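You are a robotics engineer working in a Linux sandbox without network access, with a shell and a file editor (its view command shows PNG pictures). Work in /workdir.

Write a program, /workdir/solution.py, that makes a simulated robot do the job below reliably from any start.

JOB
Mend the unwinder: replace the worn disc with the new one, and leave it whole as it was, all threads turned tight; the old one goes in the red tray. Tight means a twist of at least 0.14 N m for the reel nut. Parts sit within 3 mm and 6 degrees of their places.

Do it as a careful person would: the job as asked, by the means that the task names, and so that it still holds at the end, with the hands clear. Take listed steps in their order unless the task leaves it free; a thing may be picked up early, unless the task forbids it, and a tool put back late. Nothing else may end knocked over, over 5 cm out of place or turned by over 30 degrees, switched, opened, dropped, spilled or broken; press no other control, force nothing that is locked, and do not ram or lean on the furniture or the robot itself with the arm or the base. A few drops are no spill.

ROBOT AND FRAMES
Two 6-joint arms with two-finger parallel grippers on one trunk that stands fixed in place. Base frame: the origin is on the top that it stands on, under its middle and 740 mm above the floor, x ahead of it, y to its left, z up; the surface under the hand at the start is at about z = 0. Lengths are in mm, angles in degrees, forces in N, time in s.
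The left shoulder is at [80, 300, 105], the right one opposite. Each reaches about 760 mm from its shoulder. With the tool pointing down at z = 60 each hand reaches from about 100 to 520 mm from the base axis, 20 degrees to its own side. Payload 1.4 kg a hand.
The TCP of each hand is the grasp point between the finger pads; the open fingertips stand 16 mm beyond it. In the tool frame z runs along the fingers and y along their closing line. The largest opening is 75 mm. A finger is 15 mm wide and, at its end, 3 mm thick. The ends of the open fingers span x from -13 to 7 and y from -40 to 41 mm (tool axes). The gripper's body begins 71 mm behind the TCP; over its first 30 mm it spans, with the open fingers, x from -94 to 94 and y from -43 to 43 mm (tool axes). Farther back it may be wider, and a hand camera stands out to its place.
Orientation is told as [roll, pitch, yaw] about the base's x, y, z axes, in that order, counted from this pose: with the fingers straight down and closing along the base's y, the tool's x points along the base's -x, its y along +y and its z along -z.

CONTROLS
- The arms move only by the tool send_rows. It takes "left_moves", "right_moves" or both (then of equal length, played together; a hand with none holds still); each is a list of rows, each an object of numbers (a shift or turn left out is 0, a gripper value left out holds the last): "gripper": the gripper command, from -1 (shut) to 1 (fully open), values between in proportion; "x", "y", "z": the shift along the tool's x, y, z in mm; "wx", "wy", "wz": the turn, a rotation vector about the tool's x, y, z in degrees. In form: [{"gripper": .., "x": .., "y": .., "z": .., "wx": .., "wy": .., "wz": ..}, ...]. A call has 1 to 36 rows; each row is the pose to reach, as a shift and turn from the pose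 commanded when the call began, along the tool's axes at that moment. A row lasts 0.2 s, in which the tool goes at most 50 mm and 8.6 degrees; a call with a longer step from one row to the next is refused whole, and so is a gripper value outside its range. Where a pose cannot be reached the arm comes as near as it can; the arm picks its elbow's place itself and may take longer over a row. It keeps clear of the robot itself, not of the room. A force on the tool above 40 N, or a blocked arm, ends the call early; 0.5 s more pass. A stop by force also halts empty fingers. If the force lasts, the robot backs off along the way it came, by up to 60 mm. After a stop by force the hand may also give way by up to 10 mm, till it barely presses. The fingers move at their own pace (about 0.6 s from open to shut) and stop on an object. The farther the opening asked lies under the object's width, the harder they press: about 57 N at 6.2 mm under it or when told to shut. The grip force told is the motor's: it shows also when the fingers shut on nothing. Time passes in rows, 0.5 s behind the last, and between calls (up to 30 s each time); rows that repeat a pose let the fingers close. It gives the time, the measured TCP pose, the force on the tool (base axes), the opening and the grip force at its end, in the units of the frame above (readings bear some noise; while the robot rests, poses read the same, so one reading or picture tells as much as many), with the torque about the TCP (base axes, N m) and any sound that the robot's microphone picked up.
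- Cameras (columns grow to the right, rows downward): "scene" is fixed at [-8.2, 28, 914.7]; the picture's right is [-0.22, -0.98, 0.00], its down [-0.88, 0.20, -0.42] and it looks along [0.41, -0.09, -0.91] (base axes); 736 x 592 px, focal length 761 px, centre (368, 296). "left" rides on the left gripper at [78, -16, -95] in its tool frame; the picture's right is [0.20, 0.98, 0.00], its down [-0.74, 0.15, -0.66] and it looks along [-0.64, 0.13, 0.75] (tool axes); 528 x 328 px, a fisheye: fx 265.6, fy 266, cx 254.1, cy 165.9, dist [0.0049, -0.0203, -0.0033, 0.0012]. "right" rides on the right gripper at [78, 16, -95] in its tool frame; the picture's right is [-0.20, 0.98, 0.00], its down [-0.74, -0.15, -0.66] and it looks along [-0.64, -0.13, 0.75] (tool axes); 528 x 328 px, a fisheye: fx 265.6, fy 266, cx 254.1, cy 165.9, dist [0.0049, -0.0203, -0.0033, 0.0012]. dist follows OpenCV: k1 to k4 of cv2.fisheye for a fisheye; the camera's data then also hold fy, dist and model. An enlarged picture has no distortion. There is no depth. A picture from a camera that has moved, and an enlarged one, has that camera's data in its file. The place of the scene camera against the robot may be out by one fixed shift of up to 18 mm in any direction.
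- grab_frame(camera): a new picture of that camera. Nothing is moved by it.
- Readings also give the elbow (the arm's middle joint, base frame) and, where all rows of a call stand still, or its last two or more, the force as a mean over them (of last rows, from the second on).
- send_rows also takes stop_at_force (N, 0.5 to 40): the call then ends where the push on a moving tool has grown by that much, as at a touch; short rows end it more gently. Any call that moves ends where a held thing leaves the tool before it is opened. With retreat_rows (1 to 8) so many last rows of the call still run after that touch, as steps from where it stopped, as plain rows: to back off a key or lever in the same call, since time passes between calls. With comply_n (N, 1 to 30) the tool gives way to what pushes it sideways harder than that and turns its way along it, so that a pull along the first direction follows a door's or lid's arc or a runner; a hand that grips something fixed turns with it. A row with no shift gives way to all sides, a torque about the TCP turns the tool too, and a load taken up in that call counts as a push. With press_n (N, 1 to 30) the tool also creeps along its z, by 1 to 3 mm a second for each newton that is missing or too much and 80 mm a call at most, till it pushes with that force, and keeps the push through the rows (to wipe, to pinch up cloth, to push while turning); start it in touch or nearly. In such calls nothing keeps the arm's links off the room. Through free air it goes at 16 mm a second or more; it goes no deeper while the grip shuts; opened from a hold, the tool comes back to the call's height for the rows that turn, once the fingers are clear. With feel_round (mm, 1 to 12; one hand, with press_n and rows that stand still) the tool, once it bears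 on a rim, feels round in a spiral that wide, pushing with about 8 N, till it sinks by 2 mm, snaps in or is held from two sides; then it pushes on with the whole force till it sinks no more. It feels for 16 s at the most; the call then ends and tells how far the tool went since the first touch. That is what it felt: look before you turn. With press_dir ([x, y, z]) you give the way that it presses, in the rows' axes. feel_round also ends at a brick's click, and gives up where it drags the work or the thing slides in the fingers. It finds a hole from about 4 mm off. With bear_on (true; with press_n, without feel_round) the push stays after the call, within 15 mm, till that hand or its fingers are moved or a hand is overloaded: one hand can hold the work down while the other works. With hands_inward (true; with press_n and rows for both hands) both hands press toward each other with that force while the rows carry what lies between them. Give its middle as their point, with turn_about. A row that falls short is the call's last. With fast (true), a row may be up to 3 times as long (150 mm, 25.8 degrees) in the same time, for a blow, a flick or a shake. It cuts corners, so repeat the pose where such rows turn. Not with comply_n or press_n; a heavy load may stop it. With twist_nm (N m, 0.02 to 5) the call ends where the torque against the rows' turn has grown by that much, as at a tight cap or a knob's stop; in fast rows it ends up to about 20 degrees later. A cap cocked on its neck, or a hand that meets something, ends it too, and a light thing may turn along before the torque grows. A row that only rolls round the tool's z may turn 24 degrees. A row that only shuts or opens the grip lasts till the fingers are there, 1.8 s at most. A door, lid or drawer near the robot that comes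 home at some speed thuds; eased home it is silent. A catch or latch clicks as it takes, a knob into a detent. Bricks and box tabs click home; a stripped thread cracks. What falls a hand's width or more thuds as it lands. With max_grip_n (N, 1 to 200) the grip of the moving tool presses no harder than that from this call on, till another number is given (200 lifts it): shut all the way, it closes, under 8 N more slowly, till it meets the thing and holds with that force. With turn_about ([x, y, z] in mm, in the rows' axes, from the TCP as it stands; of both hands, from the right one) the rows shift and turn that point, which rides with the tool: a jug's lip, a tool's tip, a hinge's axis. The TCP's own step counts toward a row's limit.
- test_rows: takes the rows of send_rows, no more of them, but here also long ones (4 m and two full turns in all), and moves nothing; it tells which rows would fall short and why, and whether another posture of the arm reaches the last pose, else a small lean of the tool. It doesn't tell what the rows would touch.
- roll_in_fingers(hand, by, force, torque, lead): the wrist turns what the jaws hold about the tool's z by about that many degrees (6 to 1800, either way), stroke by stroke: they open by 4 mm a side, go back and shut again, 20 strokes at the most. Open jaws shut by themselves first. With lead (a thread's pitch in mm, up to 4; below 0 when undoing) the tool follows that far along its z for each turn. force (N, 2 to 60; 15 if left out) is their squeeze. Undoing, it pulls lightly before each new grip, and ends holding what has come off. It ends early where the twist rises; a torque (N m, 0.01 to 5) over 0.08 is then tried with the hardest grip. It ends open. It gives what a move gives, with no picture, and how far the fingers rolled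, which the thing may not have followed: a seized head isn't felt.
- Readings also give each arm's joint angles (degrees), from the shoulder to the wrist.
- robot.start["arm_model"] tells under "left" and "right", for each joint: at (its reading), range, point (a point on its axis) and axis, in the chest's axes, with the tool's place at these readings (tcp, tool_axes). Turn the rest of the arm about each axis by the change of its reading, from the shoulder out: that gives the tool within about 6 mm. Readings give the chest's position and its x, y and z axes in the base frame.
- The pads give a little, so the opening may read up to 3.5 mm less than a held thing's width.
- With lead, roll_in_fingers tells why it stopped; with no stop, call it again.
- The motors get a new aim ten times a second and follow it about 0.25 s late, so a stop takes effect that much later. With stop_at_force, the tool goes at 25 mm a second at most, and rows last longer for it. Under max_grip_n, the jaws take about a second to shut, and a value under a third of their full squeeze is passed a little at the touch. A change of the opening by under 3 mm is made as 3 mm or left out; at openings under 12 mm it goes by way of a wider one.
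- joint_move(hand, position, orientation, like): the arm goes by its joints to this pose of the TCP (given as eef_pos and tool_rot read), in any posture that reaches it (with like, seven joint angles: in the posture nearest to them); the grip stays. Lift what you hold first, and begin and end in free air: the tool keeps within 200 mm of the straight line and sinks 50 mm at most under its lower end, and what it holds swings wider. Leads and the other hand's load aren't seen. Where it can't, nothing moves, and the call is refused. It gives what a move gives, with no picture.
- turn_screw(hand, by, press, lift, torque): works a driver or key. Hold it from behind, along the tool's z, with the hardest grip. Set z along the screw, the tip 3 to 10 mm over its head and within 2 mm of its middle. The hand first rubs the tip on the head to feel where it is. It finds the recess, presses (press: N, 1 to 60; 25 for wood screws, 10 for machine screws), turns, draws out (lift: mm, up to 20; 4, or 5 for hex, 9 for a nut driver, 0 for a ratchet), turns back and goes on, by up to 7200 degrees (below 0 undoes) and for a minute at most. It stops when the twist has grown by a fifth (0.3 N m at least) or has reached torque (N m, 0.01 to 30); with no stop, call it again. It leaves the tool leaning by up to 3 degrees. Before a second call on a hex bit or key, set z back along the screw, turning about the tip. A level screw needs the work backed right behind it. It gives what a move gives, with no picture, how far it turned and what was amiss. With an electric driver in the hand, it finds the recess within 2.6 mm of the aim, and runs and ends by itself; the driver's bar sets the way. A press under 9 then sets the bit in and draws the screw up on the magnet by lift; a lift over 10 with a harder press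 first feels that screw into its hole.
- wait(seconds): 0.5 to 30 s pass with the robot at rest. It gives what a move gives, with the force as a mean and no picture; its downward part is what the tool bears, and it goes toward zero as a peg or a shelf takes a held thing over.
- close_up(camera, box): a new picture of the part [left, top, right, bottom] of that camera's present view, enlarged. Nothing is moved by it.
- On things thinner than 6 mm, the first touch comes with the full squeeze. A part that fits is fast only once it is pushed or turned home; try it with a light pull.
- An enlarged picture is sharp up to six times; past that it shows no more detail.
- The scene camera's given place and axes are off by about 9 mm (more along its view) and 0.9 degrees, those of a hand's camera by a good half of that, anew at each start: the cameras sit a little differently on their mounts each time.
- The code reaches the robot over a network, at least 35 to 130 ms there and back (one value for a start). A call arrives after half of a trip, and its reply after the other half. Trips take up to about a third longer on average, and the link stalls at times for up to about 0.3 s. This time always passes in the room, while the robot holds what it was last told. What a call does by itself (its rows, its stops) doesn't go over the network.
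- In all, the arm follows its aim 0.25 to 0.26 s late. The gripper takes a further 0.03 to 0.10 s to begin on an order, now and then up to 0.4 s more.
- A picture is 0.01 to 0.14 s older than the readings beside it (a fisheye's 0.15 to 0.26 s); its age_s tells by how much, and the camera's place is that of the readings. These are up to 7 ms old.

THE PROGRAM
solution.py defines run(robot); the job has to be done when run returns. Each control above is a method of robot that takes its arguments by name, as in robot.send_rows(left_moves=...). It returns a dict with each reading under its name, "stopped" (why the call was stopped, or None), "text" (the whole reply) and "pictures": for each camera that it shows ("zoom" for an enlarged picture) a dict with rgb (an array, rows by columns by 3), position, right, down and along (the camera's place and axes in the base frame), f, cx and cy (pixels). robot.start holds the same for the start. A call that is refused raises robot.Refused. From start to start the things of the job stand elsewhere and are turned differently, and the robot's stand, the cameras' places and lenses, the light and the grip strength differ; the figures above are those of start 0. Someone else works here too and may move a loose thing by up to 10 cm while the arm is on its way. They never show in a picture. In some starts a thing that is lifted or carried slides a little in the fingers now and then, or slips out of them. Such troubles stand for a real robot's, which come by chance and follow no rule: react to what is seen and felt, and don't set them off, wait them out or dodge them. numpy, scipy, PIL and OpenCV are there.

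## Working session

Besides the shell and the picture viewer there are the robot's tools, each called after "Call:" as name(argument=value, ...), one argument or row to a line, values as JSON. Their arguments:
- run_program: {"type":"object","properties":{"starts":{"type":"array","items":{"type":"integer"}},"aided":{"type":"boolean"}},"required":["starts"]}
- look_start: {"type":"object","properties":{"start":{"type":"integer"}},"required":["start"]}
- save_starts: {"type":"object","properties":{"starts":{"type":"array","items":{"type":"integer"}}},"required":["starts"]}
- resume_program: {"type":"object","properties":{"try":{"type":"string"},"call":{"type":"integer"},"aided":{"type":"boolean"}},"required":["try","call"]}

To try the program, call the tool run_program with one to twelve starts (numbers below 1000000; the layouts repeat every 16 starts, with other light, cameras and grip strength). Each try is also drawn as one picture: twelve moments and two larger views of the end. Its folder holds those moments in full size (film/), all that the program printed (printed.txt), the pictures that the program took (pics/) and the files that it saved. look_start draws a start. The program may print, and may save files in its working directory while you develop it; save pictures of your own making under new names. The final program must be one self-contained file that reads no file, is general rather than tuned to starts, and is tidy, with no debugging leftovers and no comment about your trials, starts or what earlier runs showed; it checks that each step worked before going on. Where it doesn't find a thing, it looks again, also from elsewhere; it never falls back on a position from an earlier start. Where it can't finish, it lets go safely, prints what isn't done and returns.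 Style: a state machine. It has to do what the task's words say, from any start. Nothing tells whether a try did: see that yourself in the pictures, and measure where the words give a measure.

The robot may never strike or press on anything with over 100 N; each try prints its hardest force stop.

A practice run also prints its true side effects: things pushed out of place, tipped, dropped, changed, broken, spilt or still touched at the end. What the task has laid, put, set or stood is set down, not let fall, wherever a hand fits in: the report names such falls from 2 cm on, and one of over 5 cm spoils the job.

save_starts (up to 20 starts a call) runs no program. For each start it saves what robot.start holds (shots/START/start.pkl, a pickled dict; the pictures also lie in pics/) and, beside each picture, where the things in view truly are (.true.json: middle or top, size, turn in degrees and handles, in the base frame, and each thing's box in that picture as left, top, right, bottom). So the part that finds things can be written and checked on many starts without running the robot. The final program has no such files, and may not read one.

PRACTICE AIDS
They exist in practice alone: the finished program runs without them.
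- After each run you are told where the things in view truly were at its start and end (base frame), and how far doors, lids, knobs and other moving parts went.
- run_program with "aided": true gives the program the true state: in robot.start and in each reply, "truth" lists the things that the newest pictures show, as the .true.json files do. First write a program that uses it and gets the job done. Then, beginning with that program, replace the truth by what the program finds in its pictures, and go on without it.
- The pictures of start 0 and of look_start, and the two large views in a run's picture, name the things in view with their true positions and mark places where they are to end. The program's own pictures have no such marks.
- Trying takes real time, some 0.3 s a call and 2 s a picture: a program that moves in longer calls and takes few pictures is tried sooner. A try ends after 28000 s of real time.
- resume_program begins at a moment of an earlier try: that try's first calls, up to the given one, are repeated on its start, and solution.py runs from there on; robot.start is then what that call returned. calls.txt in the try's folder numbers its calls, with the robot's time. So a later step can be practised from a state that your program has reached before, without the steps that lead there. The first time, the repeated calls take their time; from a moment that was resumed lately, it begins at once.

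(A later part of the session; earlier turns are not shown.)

View /workdir/pics/a.png

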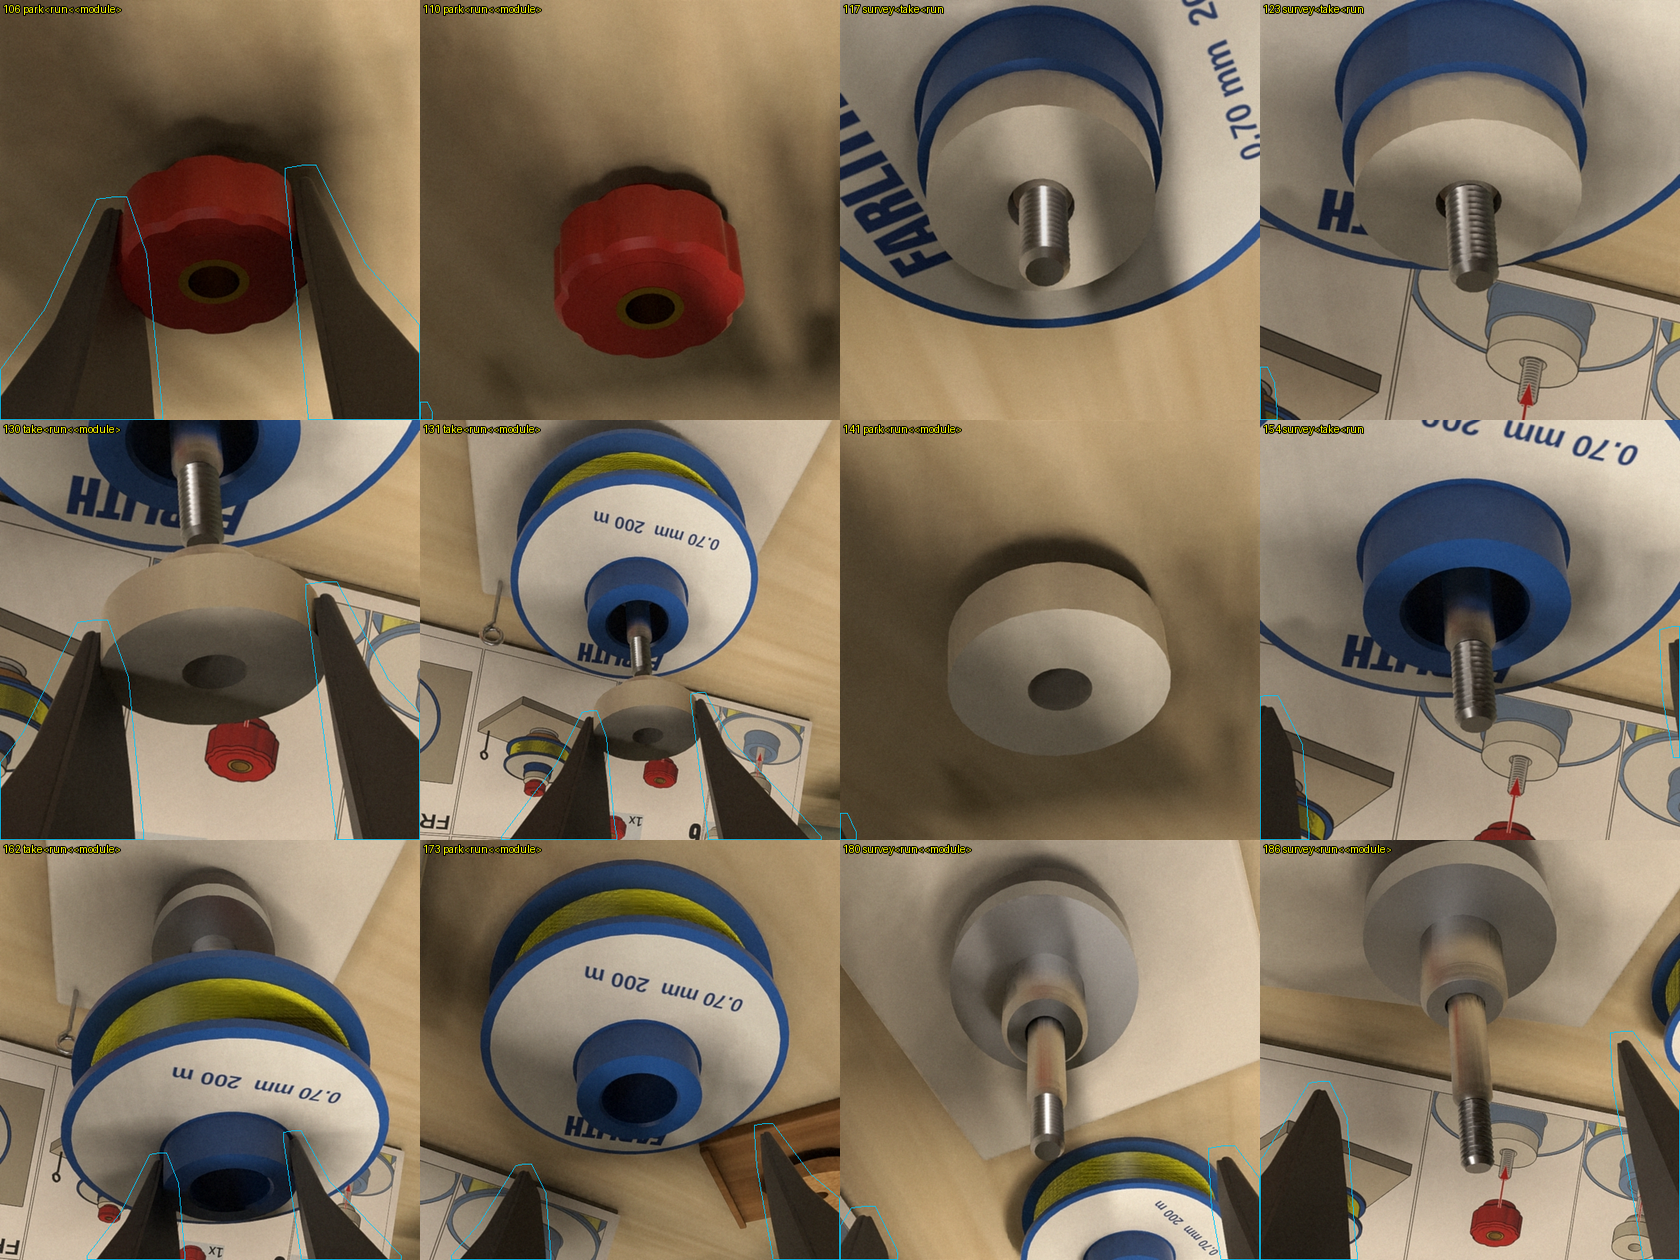

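```bash
cd /workdir && ls && ls src dev runs && cat b.sh st.sh && cat src/10_basics.py src/20_vision.py src/30_parts.py
```

```text
__pycache__
b.sh
dev
mont.py
pics
runs
shots
solution.py
src
st.sh
start0
dev:
a1.py
a2.py
a3.py
a4.py
ba.py
debug.py
e1.py
e2.py
e3.py
e4.py
e5.py
e6.py
e7.py
kin0.py
lib0.py
off.py
setup.py
state.py
view.py
vis0.py

runs:
002_start0
003_start0
004_start0
004_start9
005_start10
005_start14
006_start13
007_start3
008_start3
009_start3

src:
10_basics.py
20_vision.py
30_parts.py
40_arm.py
#!/bin/sh
# b.sh [dev files...]: builds solution.py from src (+ debug hooks and dev files if any are given)
cd /workdir; if [ $# -gt 0 ]; then cat src/*.py dev/debug.py "$@" > solution.py; else cat src/*.py > solution.py; fi; python3 -m py_compile solution.py
#!/bin/sh
# st.sh run call: embeds that checkpoint in dev/state.py
cd /workdir; echo "STATE_CALL=$2;STATE='$(base64 -w0 runs/$1/state_$2.pkl)'" > dev/state.py
"""Mend the string unwinder: swap its worn brake disc for the new one.

On the spindle sit, from below: disc, carrier, reel, centring bush, reel nut.
The job is a state machine: find the things, calibrate both arms against the
unwinder, unscrew the nut, park the parts, put the worn disc in the red tray,
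thread the new disc and the parts back on, screw the nut tight and inspect.

Lengths are in mm, angles in degrees, forces in N.
"""
from typing import NamedTuple

import cv2
import numpy as np
from scipy.optimize import least_squares
from scipy.spatial.transform import Rotation

UP = np.array([0.0, 0.0, 1.0])
FLAT = np.array([1.0, 1.0, 0.0])
TOOL_DOWN = np.diag([-1.0, 1.0, -1.0])


class Trouble(Exception):
    """A step did not work out."""


# ---------------------------------------------------------------- geometry

def turn(vector):
    return Rotation.from_rotvec(np.radians(vector)).as_matrix()


def turn_vector(matrix):
    return np.degrees(Rotation.from_matrix(matrix).as_rotvec())


def length(v):
    return float(np.linalg.norm(v))


def unit(v):
    return v / (np.linalg.norm(v, axis=-1, keepdims=True) + 1e-12)


def bearing(v):
    return float(np.degrees(np.arctan2(v[1], v[0])))


def heading(angle):
    return np.array([np.cos(np.radians(angle)), np.sin(np.radians(angle)), 0.0])


def wrap(angle, period=360.0):
    return (angle + period / 2) % period - period / 2


def angle_between(a, b):
    return float(np.degrees(np.arctan2(length(np.cross(a, b)), np.dot(a, b))))


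def swing(a, b):
    """The smallest turn that takes direction a to direction b."""
    return turn(unit(np.cross(a, b)) * angle_between(a, b))


class Pose(NamedTuple):
    p: np.ndarray
    R: np.ndarray

    def __matmul__(self, other):
        return Pose(self.p + self.R @ other.p, self.R @ other.R)

    def at(self, local):
        return np.asarray(local, float) @ self.R.T + self.p

    def local(self, point):
        return (np.asarray(point, float) - self.p) @ self.R

    def inverse(self):
        return Pose(-self.R.T @ self.p, self.R.T)

    def moved(self, shift):
        return Pose(self.p + shift, self.R)

    def turned(self, matrix, pivot):
        return Pose(pivot + matrix @ (self.p - pivot), matrix @ self.R)

    def toward(self, other, share):
        step = turn(turn_vector(other.R @ self.R.T) * share)
        return Pose(self.p + (other.p - self.p) * share, step @ self.R)

    @property
    def axis(self):
        return self.R[:, 2]


def upright(point, yaw=0.0):
    return Pose(np.array(point, float), turn(UP * yaw))


# ---------------------------------------------------------------- pictures

class View:
    """A picture together with the pose of its camera."""

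    def __init__(self, picture):
        self.rgb = np.asarray(picture["rgb"])
        axes = np.array([picture["right"], picture["down"], picture["along"]], float).T
        self.camera = Pose(np.array(picture["position"], float),
                           Rotation.from_matrix(axes).as_matrix())
        self.f = np.array([picture["f"], picture.get("fy", picture["f"])], float)
        self.centre = np.array([picture["cx"], picture["cy"]]) - 0.5
        self.fisheye = picture["dist"] if picture.get("model") == "fisheye" else None
        self.size = np.array(self.rgb.shape[1::-1])
        self.smooth = cv2.GaussianBlur(self.rgb.astype(np.float32), (0, 0), 0.8)
        self.fingers = np.zeros(self.rgb.shape[:2], np.uint8)
        self.tool = None

    def project(self, points):
        d = self.camera.local(points)
        xy = d[..., :2] / np.maximum(d[..., 2:], 1e-3)
        if self.fisheye is not None:
            r = np.linalg.norm(xy, axis=-1, keepdims=True) + 1e-9
            t = np.arctan(r)
            xy = xy / r * t * (1 + sum(k * t ** (2 * i + 2) for i, k in enumerate(self.fisheye)))
        return self.centre + self.f * xy

    def ray(self, pixel):
        xy = (np.asarray(pixel, float) - self.centre) / self.f
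        return unit(np.concatenate([xy, np.ones_like(xy[..., :1])], -1) @ self.camera.R.T)

    def on_level(self, pixel, height):
        d = self.ray(pixel)
        return self.camera.p + d * (height - self.camera.p[2]) / np.minimum(d[..., 2:], -1e-3)

    def scale(self, point):
        """Pixels per mm at that point."""
        return self.f[0] / max(self.camera.local(point)[2], 1.0)

    def inside(self, pixels, margin=4):
        return np.all((pixels > margin) & (pixels < self.size - 1 - margin), axis=-1)

    def colours(self, pixels):
        pixels = np.clip(pixels, -1e4, 1e4).astype(np.float32)
        return cv2.remap(self.smooth, pixels[..., 0], pixels[..., 1], cv2.INTER_LINEAR,
                         borderMode=cv2.BORDER_REPLICATE)


# Which way the logarithm of the colour changes from outside an edge to inside it.
ANY = np.zeros(3)
BLUER = np.array([-1.0, 0.0, 1.0])
REDDER = np.array([1.0, -1.0, 0.0])
LIGHTER = np.ones(3) / 3
NEAR, FAR, WHOLE = 1, -1, 0


class Ring(NamedTuple):
    """A circular edge round the z axis; half tells which side of it counts."""
    radius: float
    z: float
    cue: np.ndarray
    half: int = WHOLE

    def samples(self, eye):
        a = np.linspace(0, 2 * np.pi, 30 + 6 * int(self.radius / 4 + 0.37), endpoint=False)
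        out = np.c_[np.cos(a), np.sin(a), 0 * a]
        points = out * self.radius + UP * self.z
        keep = np.sum((eye - points) * out, 1) * self.half >= 0
        return points[keep], np.cross(UP, out[keep]), out[keep]


class Flank(NamedTuple):
    """The two outlines of a cylinder round the z axis."""
    radius: float
    low: float
    high: float
    cue: np.ndarray

    def samples(self, eye):
        n = max(3, int((self.high - self.low) / 2.1))
        side = np.arccos(min(1.0, self.radius / max(np.hypot(eye[0], eye[1]), 1e-6)))
        a = np.repeat(np.arctan2(eye[1], eye[0]) + np.array([-side, side]), n)
        z = np.tile(self.low + (np.arange(n) + 0.5) * (self.high - self.low) / n, 2)
        out = np.c_[np.cos(a), np.sin(a), 0 * a]
        return out * self.radius + z[:, None] * UP, np.tile(UP, (2 * n, 1)), out


class Line(NamedTuple):
    """A level, straight edge whose outside faces away from the z axis."""
    start: tuple
    end: tuple
    cue: np.ndarray
    half: int = WHOLE

    def samples(self, eye):
        a, b = np.array(self.start, float), np.array(self.end, float)
        out = unit((a + b) * FLAT)
        n = 26 if (eye - a) @ out * self.half >= 0 else 0
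        points = a + (b - a) * np.linspace(0.05, 0.95, n)[:, None]
        return points, np.tile(unit(b - a), (n, 1)), np.tile(out, (n, 1))


class Shape(NamedTuple):
    """What a thing looks like: its edges, the drums (radius, low, high) that hide
    what lies behind them, and the height of its middle."""
    edges: list
    drums: list
    middle: float

    def hides(self, points, eye, grow):
        d = eye - points
        dz = np.where(np.abs(d[:, 2]) < 1e-6, 1e-6, d[:, 2])
        nearest = -np.sum(points[:, :2] * d[:, :2], 1) / (np.sum(d[:, :2] ** 2, 1) + 1e-9)
        hidden = np.zeros(len(points), bool)
        for radius, low, high in self.drums:
            a, b = (low - grow - points[:, 2]) / dz, (high + grow - points[:, 2]) / dz
            enter, leave = np.maximum(np.minimum(a, b), 0), np.minimum(np.maximum(a, b), 1)
            t = np.clip(nearest, enter, np.maximum(enter, leave))
            off = np.linalg.norm(points[:, :2] + d[:, :2] * t[:, None], axis=1)
            hidden |= (leave > enter) & (off < radius + grow)
        return hidden


class Outline:
    """The visible edge points of a shape at a pose, as a view shows them."""

    def __init__(self, view, shape, pose, others=()):
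        eye = pose.local(view.camera.p)
        parts = [edge.samples(eye) for edge in shape.edges]
        local, along, out = (np.concatenate(column) for column in zip(*parts))
        edge = np.repeat(np.arange(len(parts)), [len(part[0]) for part in parts])
        points = pose.at(local)
        pixels = view.project(points)
        seen = view.inside(pixels) & ~shape.hides(local, eye, -0.25)
        for other, place in others:
            seen &= ~other.hides(place.local(points), place.local(view.camera.p), 1.0)
        seen[seen] = view.fingers[pixels[seen, 1].astype(int), pixels[seen, 0].astype(int)] == 0
        self.view, self.edge = view, edge[seen]
        self.points, self.pixels = points[seen], pixels[seen]
        self.cues = np.array([e.cue for e in shape.edges])[self.edge]
        self.tangents = unit(view.project(pose.at(local + 0.1 * along))[seen] - self.pixels)
        normals = self.tangents[:, ::-1] * [1, -1]
        outward = view.project(pose.at(local + 0.1 * out))[seen] - self.pixels
        self.normals = normals * np.where(np.sum(normals * outward, 1) < 0, -1, 1)[:, None]

    def search(self, spread):
        """For each point: how many pixels outward the best edge lies, and its weight."""
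        reach = int(2.5 * spread) + 4
        steps = np.arange(-reach, reach + 1.0)
        line = self.pixels[:, None] + self.normals[:, None] * steps[:, None]
        profile = sum(self.view.colours(line + s * self.tangents[:, None])
                      for s in (-1.2, 0, 1.2)) / 3
        slope = np.linalg.norm(profile[:, 2:] - profile[:, :-2], axis=2)
        log = np.log(profile + 12)
        change = log[:, :-4] - log[:, 4:]
        contrast = np.where(self.cues.any(1)[:, None], np.sum(change * self.cues[:, None], 2),
                            np.linalg.norm(change, axis=2) / 1.7)
        before, here, after, steps = slope[:, :-2], slope[:, 1:-1], slope[:, 2:], steps[2:-2]
        peak = (here >= before) & (here > after) & (contrast > 0.04)
        score = peak * np.minimum(contrast, 0.4) * np.exp(-0.5 * (steps / spread) ** 2)
        best = np.arange(len(score)), score.argmax(1)
        found = score[best] > 0
        bend = np.minimum(before[best] - 2 * here[best] + after[best], -1e-6)
        offset = steps[best[1]] + found * 0.5 * (before[best] - after[best]) / bend
        return offset, found * np.minimum(contrast[best] / 0.15, 1)

    def pull(self):
        """How each point's pixel moves outward for a shift of the point."""
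        d = self.view.camera.local(self.points)
        rate = np.c_[self.normals, -np.sum(self.normals * d[:, :2], 1) / d[:, 2]]
        return (rate * self.view.f[0] / d[:, 2:]) @ self.view.camera.R.T


class Sight(NamedTuple):
    pose: Pose
    quality: float  # the share of the visible outline that met an edge


FEWEST_POINTS = 20


def slide(view, shape, poses, reach, others=()):
    """Shift each pose across the view, by up to reach mm, to where its outline
    matches best. Gives the shifted poses, the best first."""
    cell = max(2, int(round(view.scale(poses[0].p) * max(0.6, reach / 30))))
    log = cv2.GaussianBlur(np.log(view.smooth + 12), (0, 0), 0.65 * cell)[::cell, ::cell]
    m = min(int(reach * view.scale(poses[0].p) / cell) + 1, 60)
    gy, gx = (np.pad(g, ((m, m), (m, m), (0, 0))) for g in np.gradient(log, axis=(0, 1)))
    ranked = []
    for pose in poses:
        outline = Outline(view, shape, pose, others)
        score = np.zeros((2 * m + 1, 2 * m + 1), np.float32)
        cells = np.minimum(np.round(outline.pixels / cell), np.array(log.shape[1::-1]) - 1)
        for (x, y), normal, cue in zip(cells.astype(int), outline.normals, outline.cues):
            window = np.s_[y:y + 2 * m + 1, x:x + 2 * m + 1]
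            inward = -(gx[window] * normal[0] + gy[window] * normal[1])
            score += np.clip(inward @ cue if cue.any() else np.abs(inward).mean(2), 0, 0.08)
        y, x = np.unravel_index(score.argmax(), score.shape)
        shift = np.array([x - m, y - m]) * cell / view.scale(pose.at(UP * shape.middle))
        ranked.append((score.max() / (len(cells) + FEWEST_POINTS),
                       pose.moved(view.camera.R[:, :2] @ shift)))
    return [pose for _, pose in sorted(ranked, key=lambda entry: -entry[0])]


def refine(view, shape, pose, play, tilt, others=(), spreads=(7, 5, 3.5, 2.5, 1.5, 1.5)):
    """Pull the outline onto the picture's edges. play (mm) and tilt (degrees)
    tell how far the given pose is trusted."""
    first = pose
    trust = 4 / np.repeat([play, tilt], 3) ** 2.0
    quality = 0.0
    for spread in spreads:
        outline = Outline(view, shape, pose, others)
        if len(outline.points) < FEWEST_POINTS:
            return Sight(first, 0.0)
        offset, strength = outline.search(spread)
        middle = pose.at(UP * shape.middle)
        pull = outline.pull()
        rates = np.c_[pull, np.radians(np.cross(outline.points - middle, pull))]
        home = np.r_[first.at(UP * shape.middle) - middle, turn_vector(first.R @ pose.R.T)]
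        step = np.zeros(6)
        for width in spread / np.array([1, 2, 3, 3]):
            weight = strength / (1 + ((offset - rates @ step) / max(width, 0.7)) ** 2) ** 2
            step = np.linalg.solve(rates.T @ (rates * weight[:, None]) + np.diag(trust),
                                   rates.T @ (weight * offset) + trust * home)
        pose = pose.turned(turn(step[3:]), middle).moved(step[:3])
        close = max(1.0, 0.3 * view.scale(middle))
        quality = float(np.mean((strength > 0) & (np.abs(offset - rates @ step) < close)))
    return Sight(pose, quality)


def locate(view, shape, guess, play, tilt, others=()):
    """Find a shape that lies within about play mm and tilt degrees of the guess."""
    away = unit(guess.at(UP * shape.middle) - view.camera.p)
    depths = np.linspace(-play, play, 2 * min(int(play / 5), 4) + 1) if play >= 5 else [0.0]
    starts = slide(view, shape, [guess.moved(away * d) for d in depths], play, others)[:2]
    sights = [refine(view, shape, start, 2 * play, tilt, others) for start in starts + [guess]]
    return max(sights, key=lambda sight: sight.quality)


def station(D=None):
    a,b,h=75,65,16.4;cs=[(a,b),(-a,b),(-a,-b),(a,-b)]
    E=[Ring(52,78.8,BLUER,FAR),Ring(49.2,78.8,-BLUER),Ring(22.5,78.8,BLUER),Ring(52,48,BLUER,NEAR)]
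    E+=[Line((*cs[i],h),(*cs[(i+1)%4],h),BLUER,FAR) for i in range(4)]
    return Shape(E,[(52,48,50),(52,76.8,78.8),(20,50,92),(18,92,102),(16,108,121)],80)
```

```bash
cd /workdir && cat src/40_arm.py dev/debug.py dev/setup.py dev/e6.py dev/e7.py
```

```text
# ---------------------------------------------------------------- the arms

JOINTS = [0, 1, 3, 4, 5, 6]  # the readings' third joint does not exist on this arm
WIDEST = 75.0
LEAN = 20.0  # the fingers point this far outward: upright, the hand cannot lift high enough
FINGER = np.array([[7, 0, 16], [7, 3, 16], [-6, 0, 16], [-6, 3, 16], [7, 8, -10], [-25, 8, -10],
                   [-25, 0, -10], [7, 0, -10], [8, 0, -70], [8, 32, -70], [-85, 0, -70],
                   [-85, 32, -70]], float)
FINGER_APEX = np.array([6.0, 1.2, 15.5])
GRIP_SPOT = np.array([1.0, 0.0, 16.0])  # the middle of the fingertips' ends


class Chain:
    """The arm's kinematics, as its motors see them."""

    def __init__(self, model, chest):
        self.home = np.array(model["at"])[JOINTS]
        self.range = np.array(model["range"])[JOINTS]
        self.points = chest.at(np.array(model["point"])[JOINTS])
        self.axes = unit(np.array(model["axis"])[JOINTS]) @ chest.R.T
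        self.skews = np.array([np.cross(np.eye(3), axis) for axis in self.axes])
        axes = Rotation.from_matrix(np.array(model["tool_axes"]).T).as_matrix()
        self.tool = chest @ Pose(np.array(model["tcp"]), axes)

    def forward(self, q):
        """The tool's pose, and its Jacobian per radian."""
        p, R = np.zeros(3), np.eye(3)
        axes, points = [], []
        for axis, point, skew, a in zip(self.axes, self.points, self.skews,
                                        np.radians(q - self.home)):
            axes.append(R @ axis)
            points.append(R @ point + p)
            R = R @ (np.eye(3) + np.sin(a) * skew + (1 - np.cos(a)) * skew @ skew)
            p = points[-1] - R @ point
        tool = Pose(p, R) @ self.tool
        return tool, np.c_[np.cross(axes, tool.p - np.array(points)), axes].T

    def pose(self, q):
        return self.forward(q)[0]

    def solve(self, goal, seed):
        q = np.array(seed, float)
        weight = np.repeat([1.0, 200.0], 3)
        for _ in range(50):
            tool, jacobian = self.forward(q)
            error = np.r_[goal.p - tool.p, np.radians(turn_vector(goal.R @ tool.R.T))] * weight
            if length(error) < 0.03:
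                return q
            jacobian *= weight[:, None]
            step = np.degrees(np.linalg.solve(jacobian.T @ jacobian + 9 * np.eye(6),
                                              jacobian.T @ error))
            q += step * min(1.0, 20 / np.abs(step).max())
        raise Trouble("a pose is out of the arm's reach")

    def margin(self, q):
        return float(np.min(np.r_[q - self.range[:, 0], self.range[:, 1] - q]))


class Arm:
    """One arm with its hand camera. Poses are true ones, as far as the arm is calibrated."""

    SHAKE = np.array([1.0, 1.0, -1.0, 1.0, 1.0, 1.0])  # joint signs that hardly move the tool

    def __init__(self, robot, side, model, reply):
        self.robot, self.side = robot, side
        chest = Pose(np.array(reply["chest position"]), np.array(reply["chest axes"]).T)
        self.chain = Chain(model, chest)
        self.foot = self.chain.points[0] * FLAT
        self.zeros = np.zeros(6)  # how far each joint truly stands from its reading
        self.sag = np.zeros(6)  # where each joint settles against its command
        self.stickiness = np.ones(6)
        self.mount_error = Pose(np.zeros(3), np.eye(3))
        self.lens = self.mount = None
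        self.q = self.chain.home
        self.read(reply)
        self.command = self.q.copy()
        self.goal = self.pose

    # -- readings and kinematics

    def read(self, reply):
        turned = Rotation.from_euler("xyz", reply[self.side + "_tool_rot"], degrees=True)
        told = Pose(np.array(reply[self.side + "_eef_pos"]), turned.as_matrix() @ TOOL_DOWN)
        self.q = self.chain.solve(told, np.array(reply[self.side + "_joint angles"])[JOINTS])
        self.opening = reply[self.side + "_opening"]
        self.squeeze = reply[self.side + "_finger_force"]
        self.force = np.array(reply[self.side + "_wrist_force"])
        self.moment = np.array(reply[self.side + "_moment"])

    @property
    def pose(self):
        return self.chain.pose(self.q + self.zeros)

    def joints(self, pose, seed=None):
        seed = self.command if seed is None else seed
        return self.chain.solve(pose, seed + self.zeros) - self.zeros

    def reaches(self, pose, margin=3.0):
        try:
            return self.chain.margin(self.joints(pose, self.chain.home)) >= margin
        except Trouble:
            return False

    def over(self, point, lean=LEAN, yaw=0.0):
        """The pose with the fingertips' ends at that point, leaning away from the arm's foot."""
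        R = turn(UP * (bearing(point - self.foot) + yaw)) @ turn([0, -lean, 0]) @ TOOL_DOWN
        return Pose(point - R @ GRIP_SPOT, R)

    def dead_band(self, pose):
        """How far each joint's command may stray before friction lets the joint follow."""
        shoulder = max(0.6, 0.0032 * length((pose.p - self.foot) * FLAT) - 0.1)
        return np.array([0.5, shoulder, 0.85, 0.75, 0.85, 0.7]) * self.stickiness

    # -- motion

    def play(self, path, opening=None, **options):
        """Send one row for each set of joint angles."""
        for begin in range(0, len(path), 36):
            chunk = path[begin:begin + 36]
            origin = self.chain.pose(self.command).inverse()
            rows = []
            for q in chunk:
                step = origin @ self.chain.pose(q)
                numbers = np.r_[step.p, turn_vector(step.R)].tolist()
                rows.append(dict(zip(("x", "y", "z", "wx", "wy", "wz"), numbers)))
            if opening is not None:
                rows[0]["gripper"] = float(np.clip(2 * opening / WIDEST - 1, -1, 1))
            reply = self.robot.send_rows(**{self.side + "_moves": rows}, **options)
            self.read(reply)
            self.command = chunk[-1]
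            if reply["stopped"]:
                self.resync(self.q)
                raise Trouble(f"the {self.side} arm was stopped: {reply['stopped']}")

    def resync(self, q):
        """Command these joint angles outright, so that later rows start from a known pose."""
        pose = self.chain.pose(q)
        angles = Rotation.from_matrix(pose.R @ TOOL_DOWN).as_euler("xyz", degrees=True)
        self.read(self.robot.joint_move(hand=self.side, position=pose.p.tolist(),
                                        orientation=angles.tolist(),
                                        like=np.insert(q, 2, 0.0).tolist()))
        self.command = q.copy()
        self.goal = self.chain.pose(q + self.zeros)

    def line(self, goals, stride, twist):
        """Joint angles along straight lines through the goals."""
        path, q, start = [], self.command, self.goal
        for goal in goals:
            n = int(np.ceil(max(length(goal.p - start.p) / stride,
                                length(turn_vector(goal.R @ start.R.T)) / twist, 1)))
            for i in range(1, n + 1):
                q = self.joints(start.toward(goal, i / n), q)
                if self.chain.margin(q) < -4:
                    raise Trouble(f"the {self.side} arm cannot go that way")
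                low, high = self.chain.range.T
                path.append(np.clip(q - self.sag, low + 1.5, high - 1.5))
            start = goal
        return path

    def travel(self, *goals, opening=None, stride=30.0, twist=7.5):
        """Go through the goals; the tool may come to rest some mm off."""
        path = self.line(goals, stride, twist)
        self.goal = goals[-1]
        self.play(path, opening, fast=True)

    def ease(self, *goals, opening=None, stride=4.0, twist=3.0, tail=6):
        """Go through the goals precisely: a tremor just wider than the joints' dead band
        keeps them from sticking, and dies away at the end."""
        path = self.line(goals, stride, twist)
        path += path[-1:] * (len(path) % 2)
        self.goal = goals[-1]
        extra = [0.25] * len(path) + list(np.repeat(np.linspace(0.25, -0.25, tail), 2))
        path += path[-1:] * (2 * tail)
        band = self.dead_band(self.goal)
        shaken = [q + self.SHAKE * (band + e) * (-1) ** (i // 2)
                  for i, (q, e) in enumerate(zip(path, extra))]
        self.play(shaken + path[-1:], opening, fast=True)

    def settle(self, *goals, within=0.8, **options):
        """Ease to a pose in free air, and learn how the arm sags there."""
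        self.ease(*goals, **options)
        for _ in range(3):
            miss = self.pose.p - self.goal.p
            self.sag = np.clip(self.sag + 0.6 * (self.q - self.command - self.sag), -1.5, 1.5)
            if length(miss * [1, 1, 0.6]) <= within:
                return
            self.ease(self.goal)

    def grip(self, opening, force=200):
        self.play([self.command], opening, max_grip_n=force)

    def feel_friction(self):
        """Measure the joints' dead bands by moving to and fro in free air."""
        middle, lags = self.command, []
        for sign, n in ((1, 5), (-1, 10), (1, 10)):
            self.play(list(np.linspace(self.command, middle + sign * 2.2 * self.SHAKE, n + 1)[1:]))
            lags.append(self.q - self.command)
        felt = (lags[1] - lags[2]) / 2 * self.SHAKE / self.dead_band(self.goal)
        self.stickiness = np.clip(self.stickiness * (0.25 + 0.75 * felt), 0.6, 1.8)

    # -- the hand camera

    def learn_mount(self):
        self.read(self.robot.wait(seconds=0.5))
        self.lens = View(self.robot.grab_frame(camera=self.side)["pictures"][self.side])
        self.mount = self.chain.pose(self.q).inverse() @ self.lens.camera

    def look(self, point, radius):
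        """An enlarged picture of what lies within radius of that point."""
        self.lens.camera = self.pose @ self.mount_error @ self.mount
        distance = length(point - self.lens.camera.p)
        half = np.clip(self.lens.f[0] * np.arctan2(radius, distance), 40, self.lens.size.min() / 2)
        centre = np.clip(self.lens.project(point), half, self.lens.size - half)
        box = np.r_[centre - half, centre + half].round().astype(int).tolist()
        view = View(self.robot.close_up(camera=self.side, box=box)["pictures"]["zoom"])
        self.q = self.chain.solve(view.camera @ self.mount.inverse(), self.q)
        view.tool = self.pose
        view.camera = view.tool @ self.mount_error @ self.mount
        for sign in (-1, 1):
            corners = view.project(view.tool.at((FINGER + [0, self.opening / 2, 0]) * [1, sign, 1]))
            for piece in (corners[:8], corners[4:]):
                hull = cv2.convexHull(np.clip(piece, -9999, 9999).astype(np.int32))
                cv2.fillConvexPoly(view.fingers, hull, 1)
        rim = 2 * int(1.0 * view.scale(view.tool.p)) + 3
        view.fingers = cv2.dilate(view.fingers, np.ones((rim, rim), np.uint8))
        return view

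    def fingertip_rays(self):
        """Each fingertip's place in the tool's frame, with the ray on which it is seen."""
        view = self.look(self.pose.at(GRIP_SPOT), 60)
        shade = view.smooth.max(2)
        grid = np.dstack(np.meshgrid(*map(np.arange, view.size)))
        rays = []
        for sign in (-1, 1):
            apex = (FINGER_APEX + [0, self.opening / 2, 0]) * [1, sign, 1]
            pixel, root = view.project(view.tool.at([apex, apex + [-3, 3 * sign, -27]]))
            ahead = unit(pixel - root)
            aside, scale = ahead[::-1] * [1, -1], view.scale(view.tool.at(apex))
            along, across = (grid - pixel) @ ahead / scale, (grid - pixel) @ aside / scale
            window = (np.abs(across) < 17) & (along < 12) & (along > -25)
            dark = np.percentile(shade[window & (along < -15)], 12)
            light = np.percentile(shade[window & (along > -5)], 60)
            mask = (window & (shade < dark + 0.45 * (light - dark))).astype(np.uint8)
            mask = cv2.morphologyEx(mask, cv2.MORPH_OPEN, round_brush(2))
            count, labels, stats, _ = cv2.connectedComponentsWithStats(mask)
            if count > 1:
                finger = labels == 1 + stats[1:, cv2.CC_STAT_AREA].argmax()
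                end = np.sort(along[finger])[-4:].mean()
                side = np.average(across, weights=finger * np.clip(along - end + 1.2, 0, 0.5))
                ray = view.ray(pixel + scale * (ahead * end + aside * side))
                rays.append((apex, ray @ view.tool.R))
        return rays

    def calibrate_camera(self):
        """Find where the camera sits on the hand from where it sees the fingertips."""
        rays = []
        for opening in (40, 52, 64, WIDEST):
            self.grip(opening)
            rays += self.fingertip_rays()
        while len(rays) >= 6:
            across = [np.eye(3) - np.outer(d, d) for _, d in rays]
            place = np.linalg.solve(sum(across), sum(n @ x for n, (x, _) in zip(across, rays)))
            misses = [length(n @ (x - place)) for n, (x, _) in zip(across, rays)]
            if max(misses) < 0.4 and length(place - self.mount.p) < 30:
                self.mount_error = Pose(place - self.mount.p, np.eye(3))
                return True
            rays.pop(int(np.argmax(misses)))
        return False

    def calibrate_joints(self, records, guess):
        """Fit the joints' zeros to sightings (joint angles, pose in the tool's frame) of one
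        thing that stands level on the table near the guess. Gives that thing's pose."""
        mark = UP * 110

        def stand(x):
            return Pose(guess.p * FLAT + [x[6], x[7], 0], turn(UP * x[8]) @ guess.R)

        def skew(x):
            return Pose(x[12:15], np.eye(3)).turned(turn(x[9:12]), GRIP_SPOT)

        def misses(x):
            out = [x / np.repeat([2.0, 20.0, 3.0, 0.4, 0.3], [6, 2, 1, 3, 3])]
            for q, relative in records:
                seen = self.chain.pose(q + x[:6]) @ skew(x) @ relative
                out.append((seen.at(mark) - stand(x).at(mark)) / 0.5)
                out.append(turn_vector(seen.R @ stand(x).R.T) / [0.12, 0.12, 0.5])
            return np.concatenate(out)

        x = least_squares(misses, np.zeros(15), loss="soft_l1", f_scale=3).x
        self.zeros = x[:6]
        self.goal = self.chain.pose(self.command + self.sag + self.zeros)
        return stand(x), skew(x)


def round_brush(radius):
    return cv2.getStructuringElement(cv2.MORPH_ELLIPSE, (2 * radius + 1, 2 * radius + 1))


# ---- development hooks
import builtins, pickle, time, sys, traceback
np.set_printoptions(precision=1,suppress=True,linewidth=190)
_f=open('log.txt','w');_pk=open('log.pkl','wb');_n=[0,0.,None]
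def log(*a): builtins.print(f'[{_n[0]} {_n[1]:.0f}s]',*a,file=_f,flush=True)
def keep(**k): pickle.dump(dict(call=_n[0],**k),_pk);_pk.flush()
def packview(v):
    d={k:x for k,x in v.__dict__.items() if k not in('smooth','rgb','fingers','camera','tool')}
    d['png']=cv2.imencode('.png',v.rgb)[1];d['fpng']=cv2.imencode('.png',v.fingers)[1];d['camera']=tuple(v.camera);d['tool']=None if v.tool is None else tuple(v.tool)
    return d
_known=('time_s','left_','right_','chest','left joints','right joints')
class Spy:
    def __init__(s,r): s._r=r;s.start=r.start;s.Refused=r.Refused
    def __getattr__(s,n):
        f=getattr(s._r,n)
        def g(**k):
            try: r=f(**k)
            except s.Refused as e: log('REFUSED',n,e);raise
            _n[0]+=1;_n[1]=r.get('time_s',_n[1]);s.last=r
            if r.get('truth') and r.get('pictures'): _n[2]={t['name']:t for t in r['truth'] if 'centre' in t}
            if n not in('close_up','grab_frame','test_rows'):
                x=[l for l in r['text'].split('\n') if not l.startswith(_known)]
                if x or r['stopped']: log('  TEXT',n,x,r['stopped'])
            return r
        return g
def _wrap(cls,name,after):
    f=getattr(cls,name)
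    def g(s,*a,**k):
        r=f(s,*a,**k);after(s,r,*a,**k);return r
    setattr(cls,name,g)
def _who(): return '<'.join([f.name for f in traceback.extract_stack()[::-1] if f.name not in('g','_who','<lambda>','_played','_looked','locate','<listcomp>')][:3])
def _played(s,r,*a,**k): log(' ',s.side[0],_who(),'p',s.pose.p,'miss',s.pose.p-s.goal.p,turn_vector(s.pose.R@s.goal.R.T),'dq',s.q-s.command,'F',s.force,'Mz',s.moment[2],'w',s.opening,s.squeeze)
def _looked(s,v,*a,**k): keep(kind='view',side=s.side,tag=_who(),view=packview(v),q=s.q,w=s.opening,truth=_n[2])
_wrap(Arm,'play',_played);_wrap(Arm,'look',_looked)
_locate=locate
def locate(view,shape,guess,play,tilt,others=()):
    s=_locate(view,shape,guess,play,tilt,others);m=UP*shape.middle
    o=Outline(view,shape,s.pose,others);ok=np.zeros(0,bool)
    if len(o.points): e,w=o.search(1.5);ok=(w>0)&(np.abs(e)<1.2)
    log('  see',_who(),f'q={s.quality:.2f} n={len(ok)}','at',s.pose.p,'off',s.pose.at(m)-guess.at(m),turn_vector(s.pose.R@guess.R.T))
    keep(kind='fit',pose=tuple(s.pose),guess=tuple(guess),q=s.quality,uv=o.pixels,ok=ok,middle=shape.middle,play=play,tilt=tilt);return s
def scene_zoom(robot,p,radius=100,tag='scene'):
    if not hasattr(scene_zoom,'v'): scene_zoom.v=View(robot.grab_frame(camera='scene')['pictures']['scene'])
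    V=scene_zoom.v;u=V.project(p);h=V.scale(p)*radius
    v=View(robot.close_up(camera='scene',box=np.clip(np.r_[u-h,u+h],0,np.r_[V.size,V.size]).astype(int).tolist())['pictures']['zoom']);keep(kind='view',side='scene',tag=tag,view=packview(v),truth=_n[2]);return v
def tell(*names):
    for n,t in (_n[2] or {}).items():
        if any(k in n for k in names): log('  TRUE',n,t['centre'],t.get('size'),'yaw',t.get('yaw'),'tilt',t.get('tilt'),t.get('foot_top_z'))
import io,base64
class _P(pickle.Pickler):
    def persistent_id(s,o):
        if isinstance(o,Spy): return 'ROBOT'
        if isinstance(o,type) and o.__module__==Pose.__module__: return o.__name__
        if type(o).__name__=='Part':
            for k,v in globals().items():
                if v is o and k.isupper(): return k
    def reducer_override(s,o):
        if isinstance(o,View): return object.__new__,(View,),{k:v for k,v in o.__dict__.items() if k not in('smooth','rgb','fingers')}
        return NotImplemented
def checkpoint(obj):
    with open(f'state_{_n[0]}.pkl','wb') as f: _P(f).dump(obj)
def restore(robot):
    class U(pickle.Unpickler):
        def persistent_load(s,k): return robot if k=='ROBOT' else globals()[k]
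    _n[0]=STATE_CALL;return U(io.BytesIO(base64.b64decode(STATE))).load()
def setup(robot,side,guess):
    A=Arm(robot,side,robot.start['arm_model'][side],robot.start);A.learn_mount();A.resync(A.q)
    A.travel(A.over(A.foot+[230,0,160],10));log('cam',A.calibrate_camera(),A.mount_error.p)
    S=station();st=guess;rec=[];u=unit(guess.p-A.foot)
    A.travel(A.over(st.p+UP*170-u*25));A.feel_friction();log('stick',A.stickiness*10)
    for i,(d,lean,yaw) in enumerate(((UP*170-u*25,20,0),(UP*135,20,35),(UP*135,20,-35),(UP*135,20,0))):
        A.ease(A.over(st.p+d,lean,yaw),stride=15,twist=7)
        v=A.look(st.at(UP*80),85);s=locate(v,S,st,45 if i==0 else 8,5 if i==0 else 2);rec.append((A.q,v.tool.inverse()@s.pose))
        st,sk=A.calibrate_joints(rec,guess);log('cal',A.zeros,st.p,sk.p,turn_vector(sk.R))
    A.mount_error=sk@A.mount_error
    return A,locate(A.look(st.at(UP*80),85),S,st,4,2).pose
RING=Shape([Ring(5.65,18,-REDDER)],[],18)
def run(robot):
    robot=Spy(robot);T={t['name']:t for t in robot.start['truth'] if 'centre' in t}['unwinder base']
    A,st=setup(robot,'right',upright(np.array(T['centre'])*FLAT,T['yaw']))
    z=107.5;lean=10
    for k in range(28):
        A.travel(A.over(st.at(UP*(z+2)),lean,0),A.over(st.at(UP*(z+2)),lean,-100),opening=56,twist=20)
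        A.settle(A.over(st.at(UP*z),lean,-100),within=1.5)
        A.grip(0)
        A.travel(A.over(st.at(UP*z),lean,0),A.over(st.at(UP*(z+.7)),lean,100));z+=.69
        z0=A.pose.p[2]
        if k>5:
            A.ease(A.goal.moved(UP*6),tail=3);log('PULL',k,z,A.pose.p[2]-z0,A.F if 0 else A.force)
            A.look(st.at(UP*(z+5)),35);tell('nut','base')
            if A.pose.p[2]-z0>4: break
        A.grip(56)
    A.travel(A.goal.moved(UP*12));A.ease(A.over(st.at(UP*(z+20)),lean,0),twist=10)
    A.look(st.at(UP*(z+15)),40);tell('nut','base');checkpoint((A,st))
def run(robot):
    robot=Spy(robot);A,st=restore(robot)
    def park(xy,h,high,name,w):
        p=np.array([*xy,0.]);A.travel(A.over(p+UP*high));A.travel(A.over(p+UP*(h+20)))
        A.settle(A.over(p+UP*(h+10)));A.look(A.pose.at(GRIP_SPOT),w);A.ease(A.over(p+UP*(h-4)),stride=2.5,tail=4);A.grip(75);A.ease(A.over(p+UP*(h+30)),stride=8,tail=3)
        A.look(p+UP*h,w);tell(name)
        A.ease(A.over(p+UP*(h+45),5,40),stride=8,tail=3,twist=10);A.look(p+UP*h,w)
        A.travel(A.over(p+UP*140));A.travel(A.over(st.at(UP*140)))
    def survey(z):
        for lean,yaw,h in ((8,50,132),(30,-40,140),(20,0,z+30)):
            A.ease(A.over(st.at(UP*h),lean,yaw),stride=8,twist=15,tail=4);A.look(st.at(UP*70),85);A.look(st.at(UP*(z+118)/2),(118-z)/2+22)
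    def take(z,top,name,w):
        survey(z);A.settle(A.over(st.at(UP*z)));A.grip(0);A.look(A.pose.at(GRIP_SPOT),w);tell(name);checkpoint((A,st))
        A.ease(A.over(st.at(UP*top)),stride=5);A.look(A.pose.at(GRIP_SPOT),w);A.look(st.at(UP*70),85);tell(name,'base');checkpoint((A,st))
    park((110,-70),4,140,'nut',35)
    take(95.5,140,'bush',35);park((160,-10),12.5,140,'bush',35)
    take(82.5,162,'string',65);park((285,30),34.5,162,'string',65)
    survey(60);tell('carr','hub','plat','sleeve');log([n for n in _n[2]]);scene_zoom(robot,st.at(UP*60));checkpoint((A,st))
```

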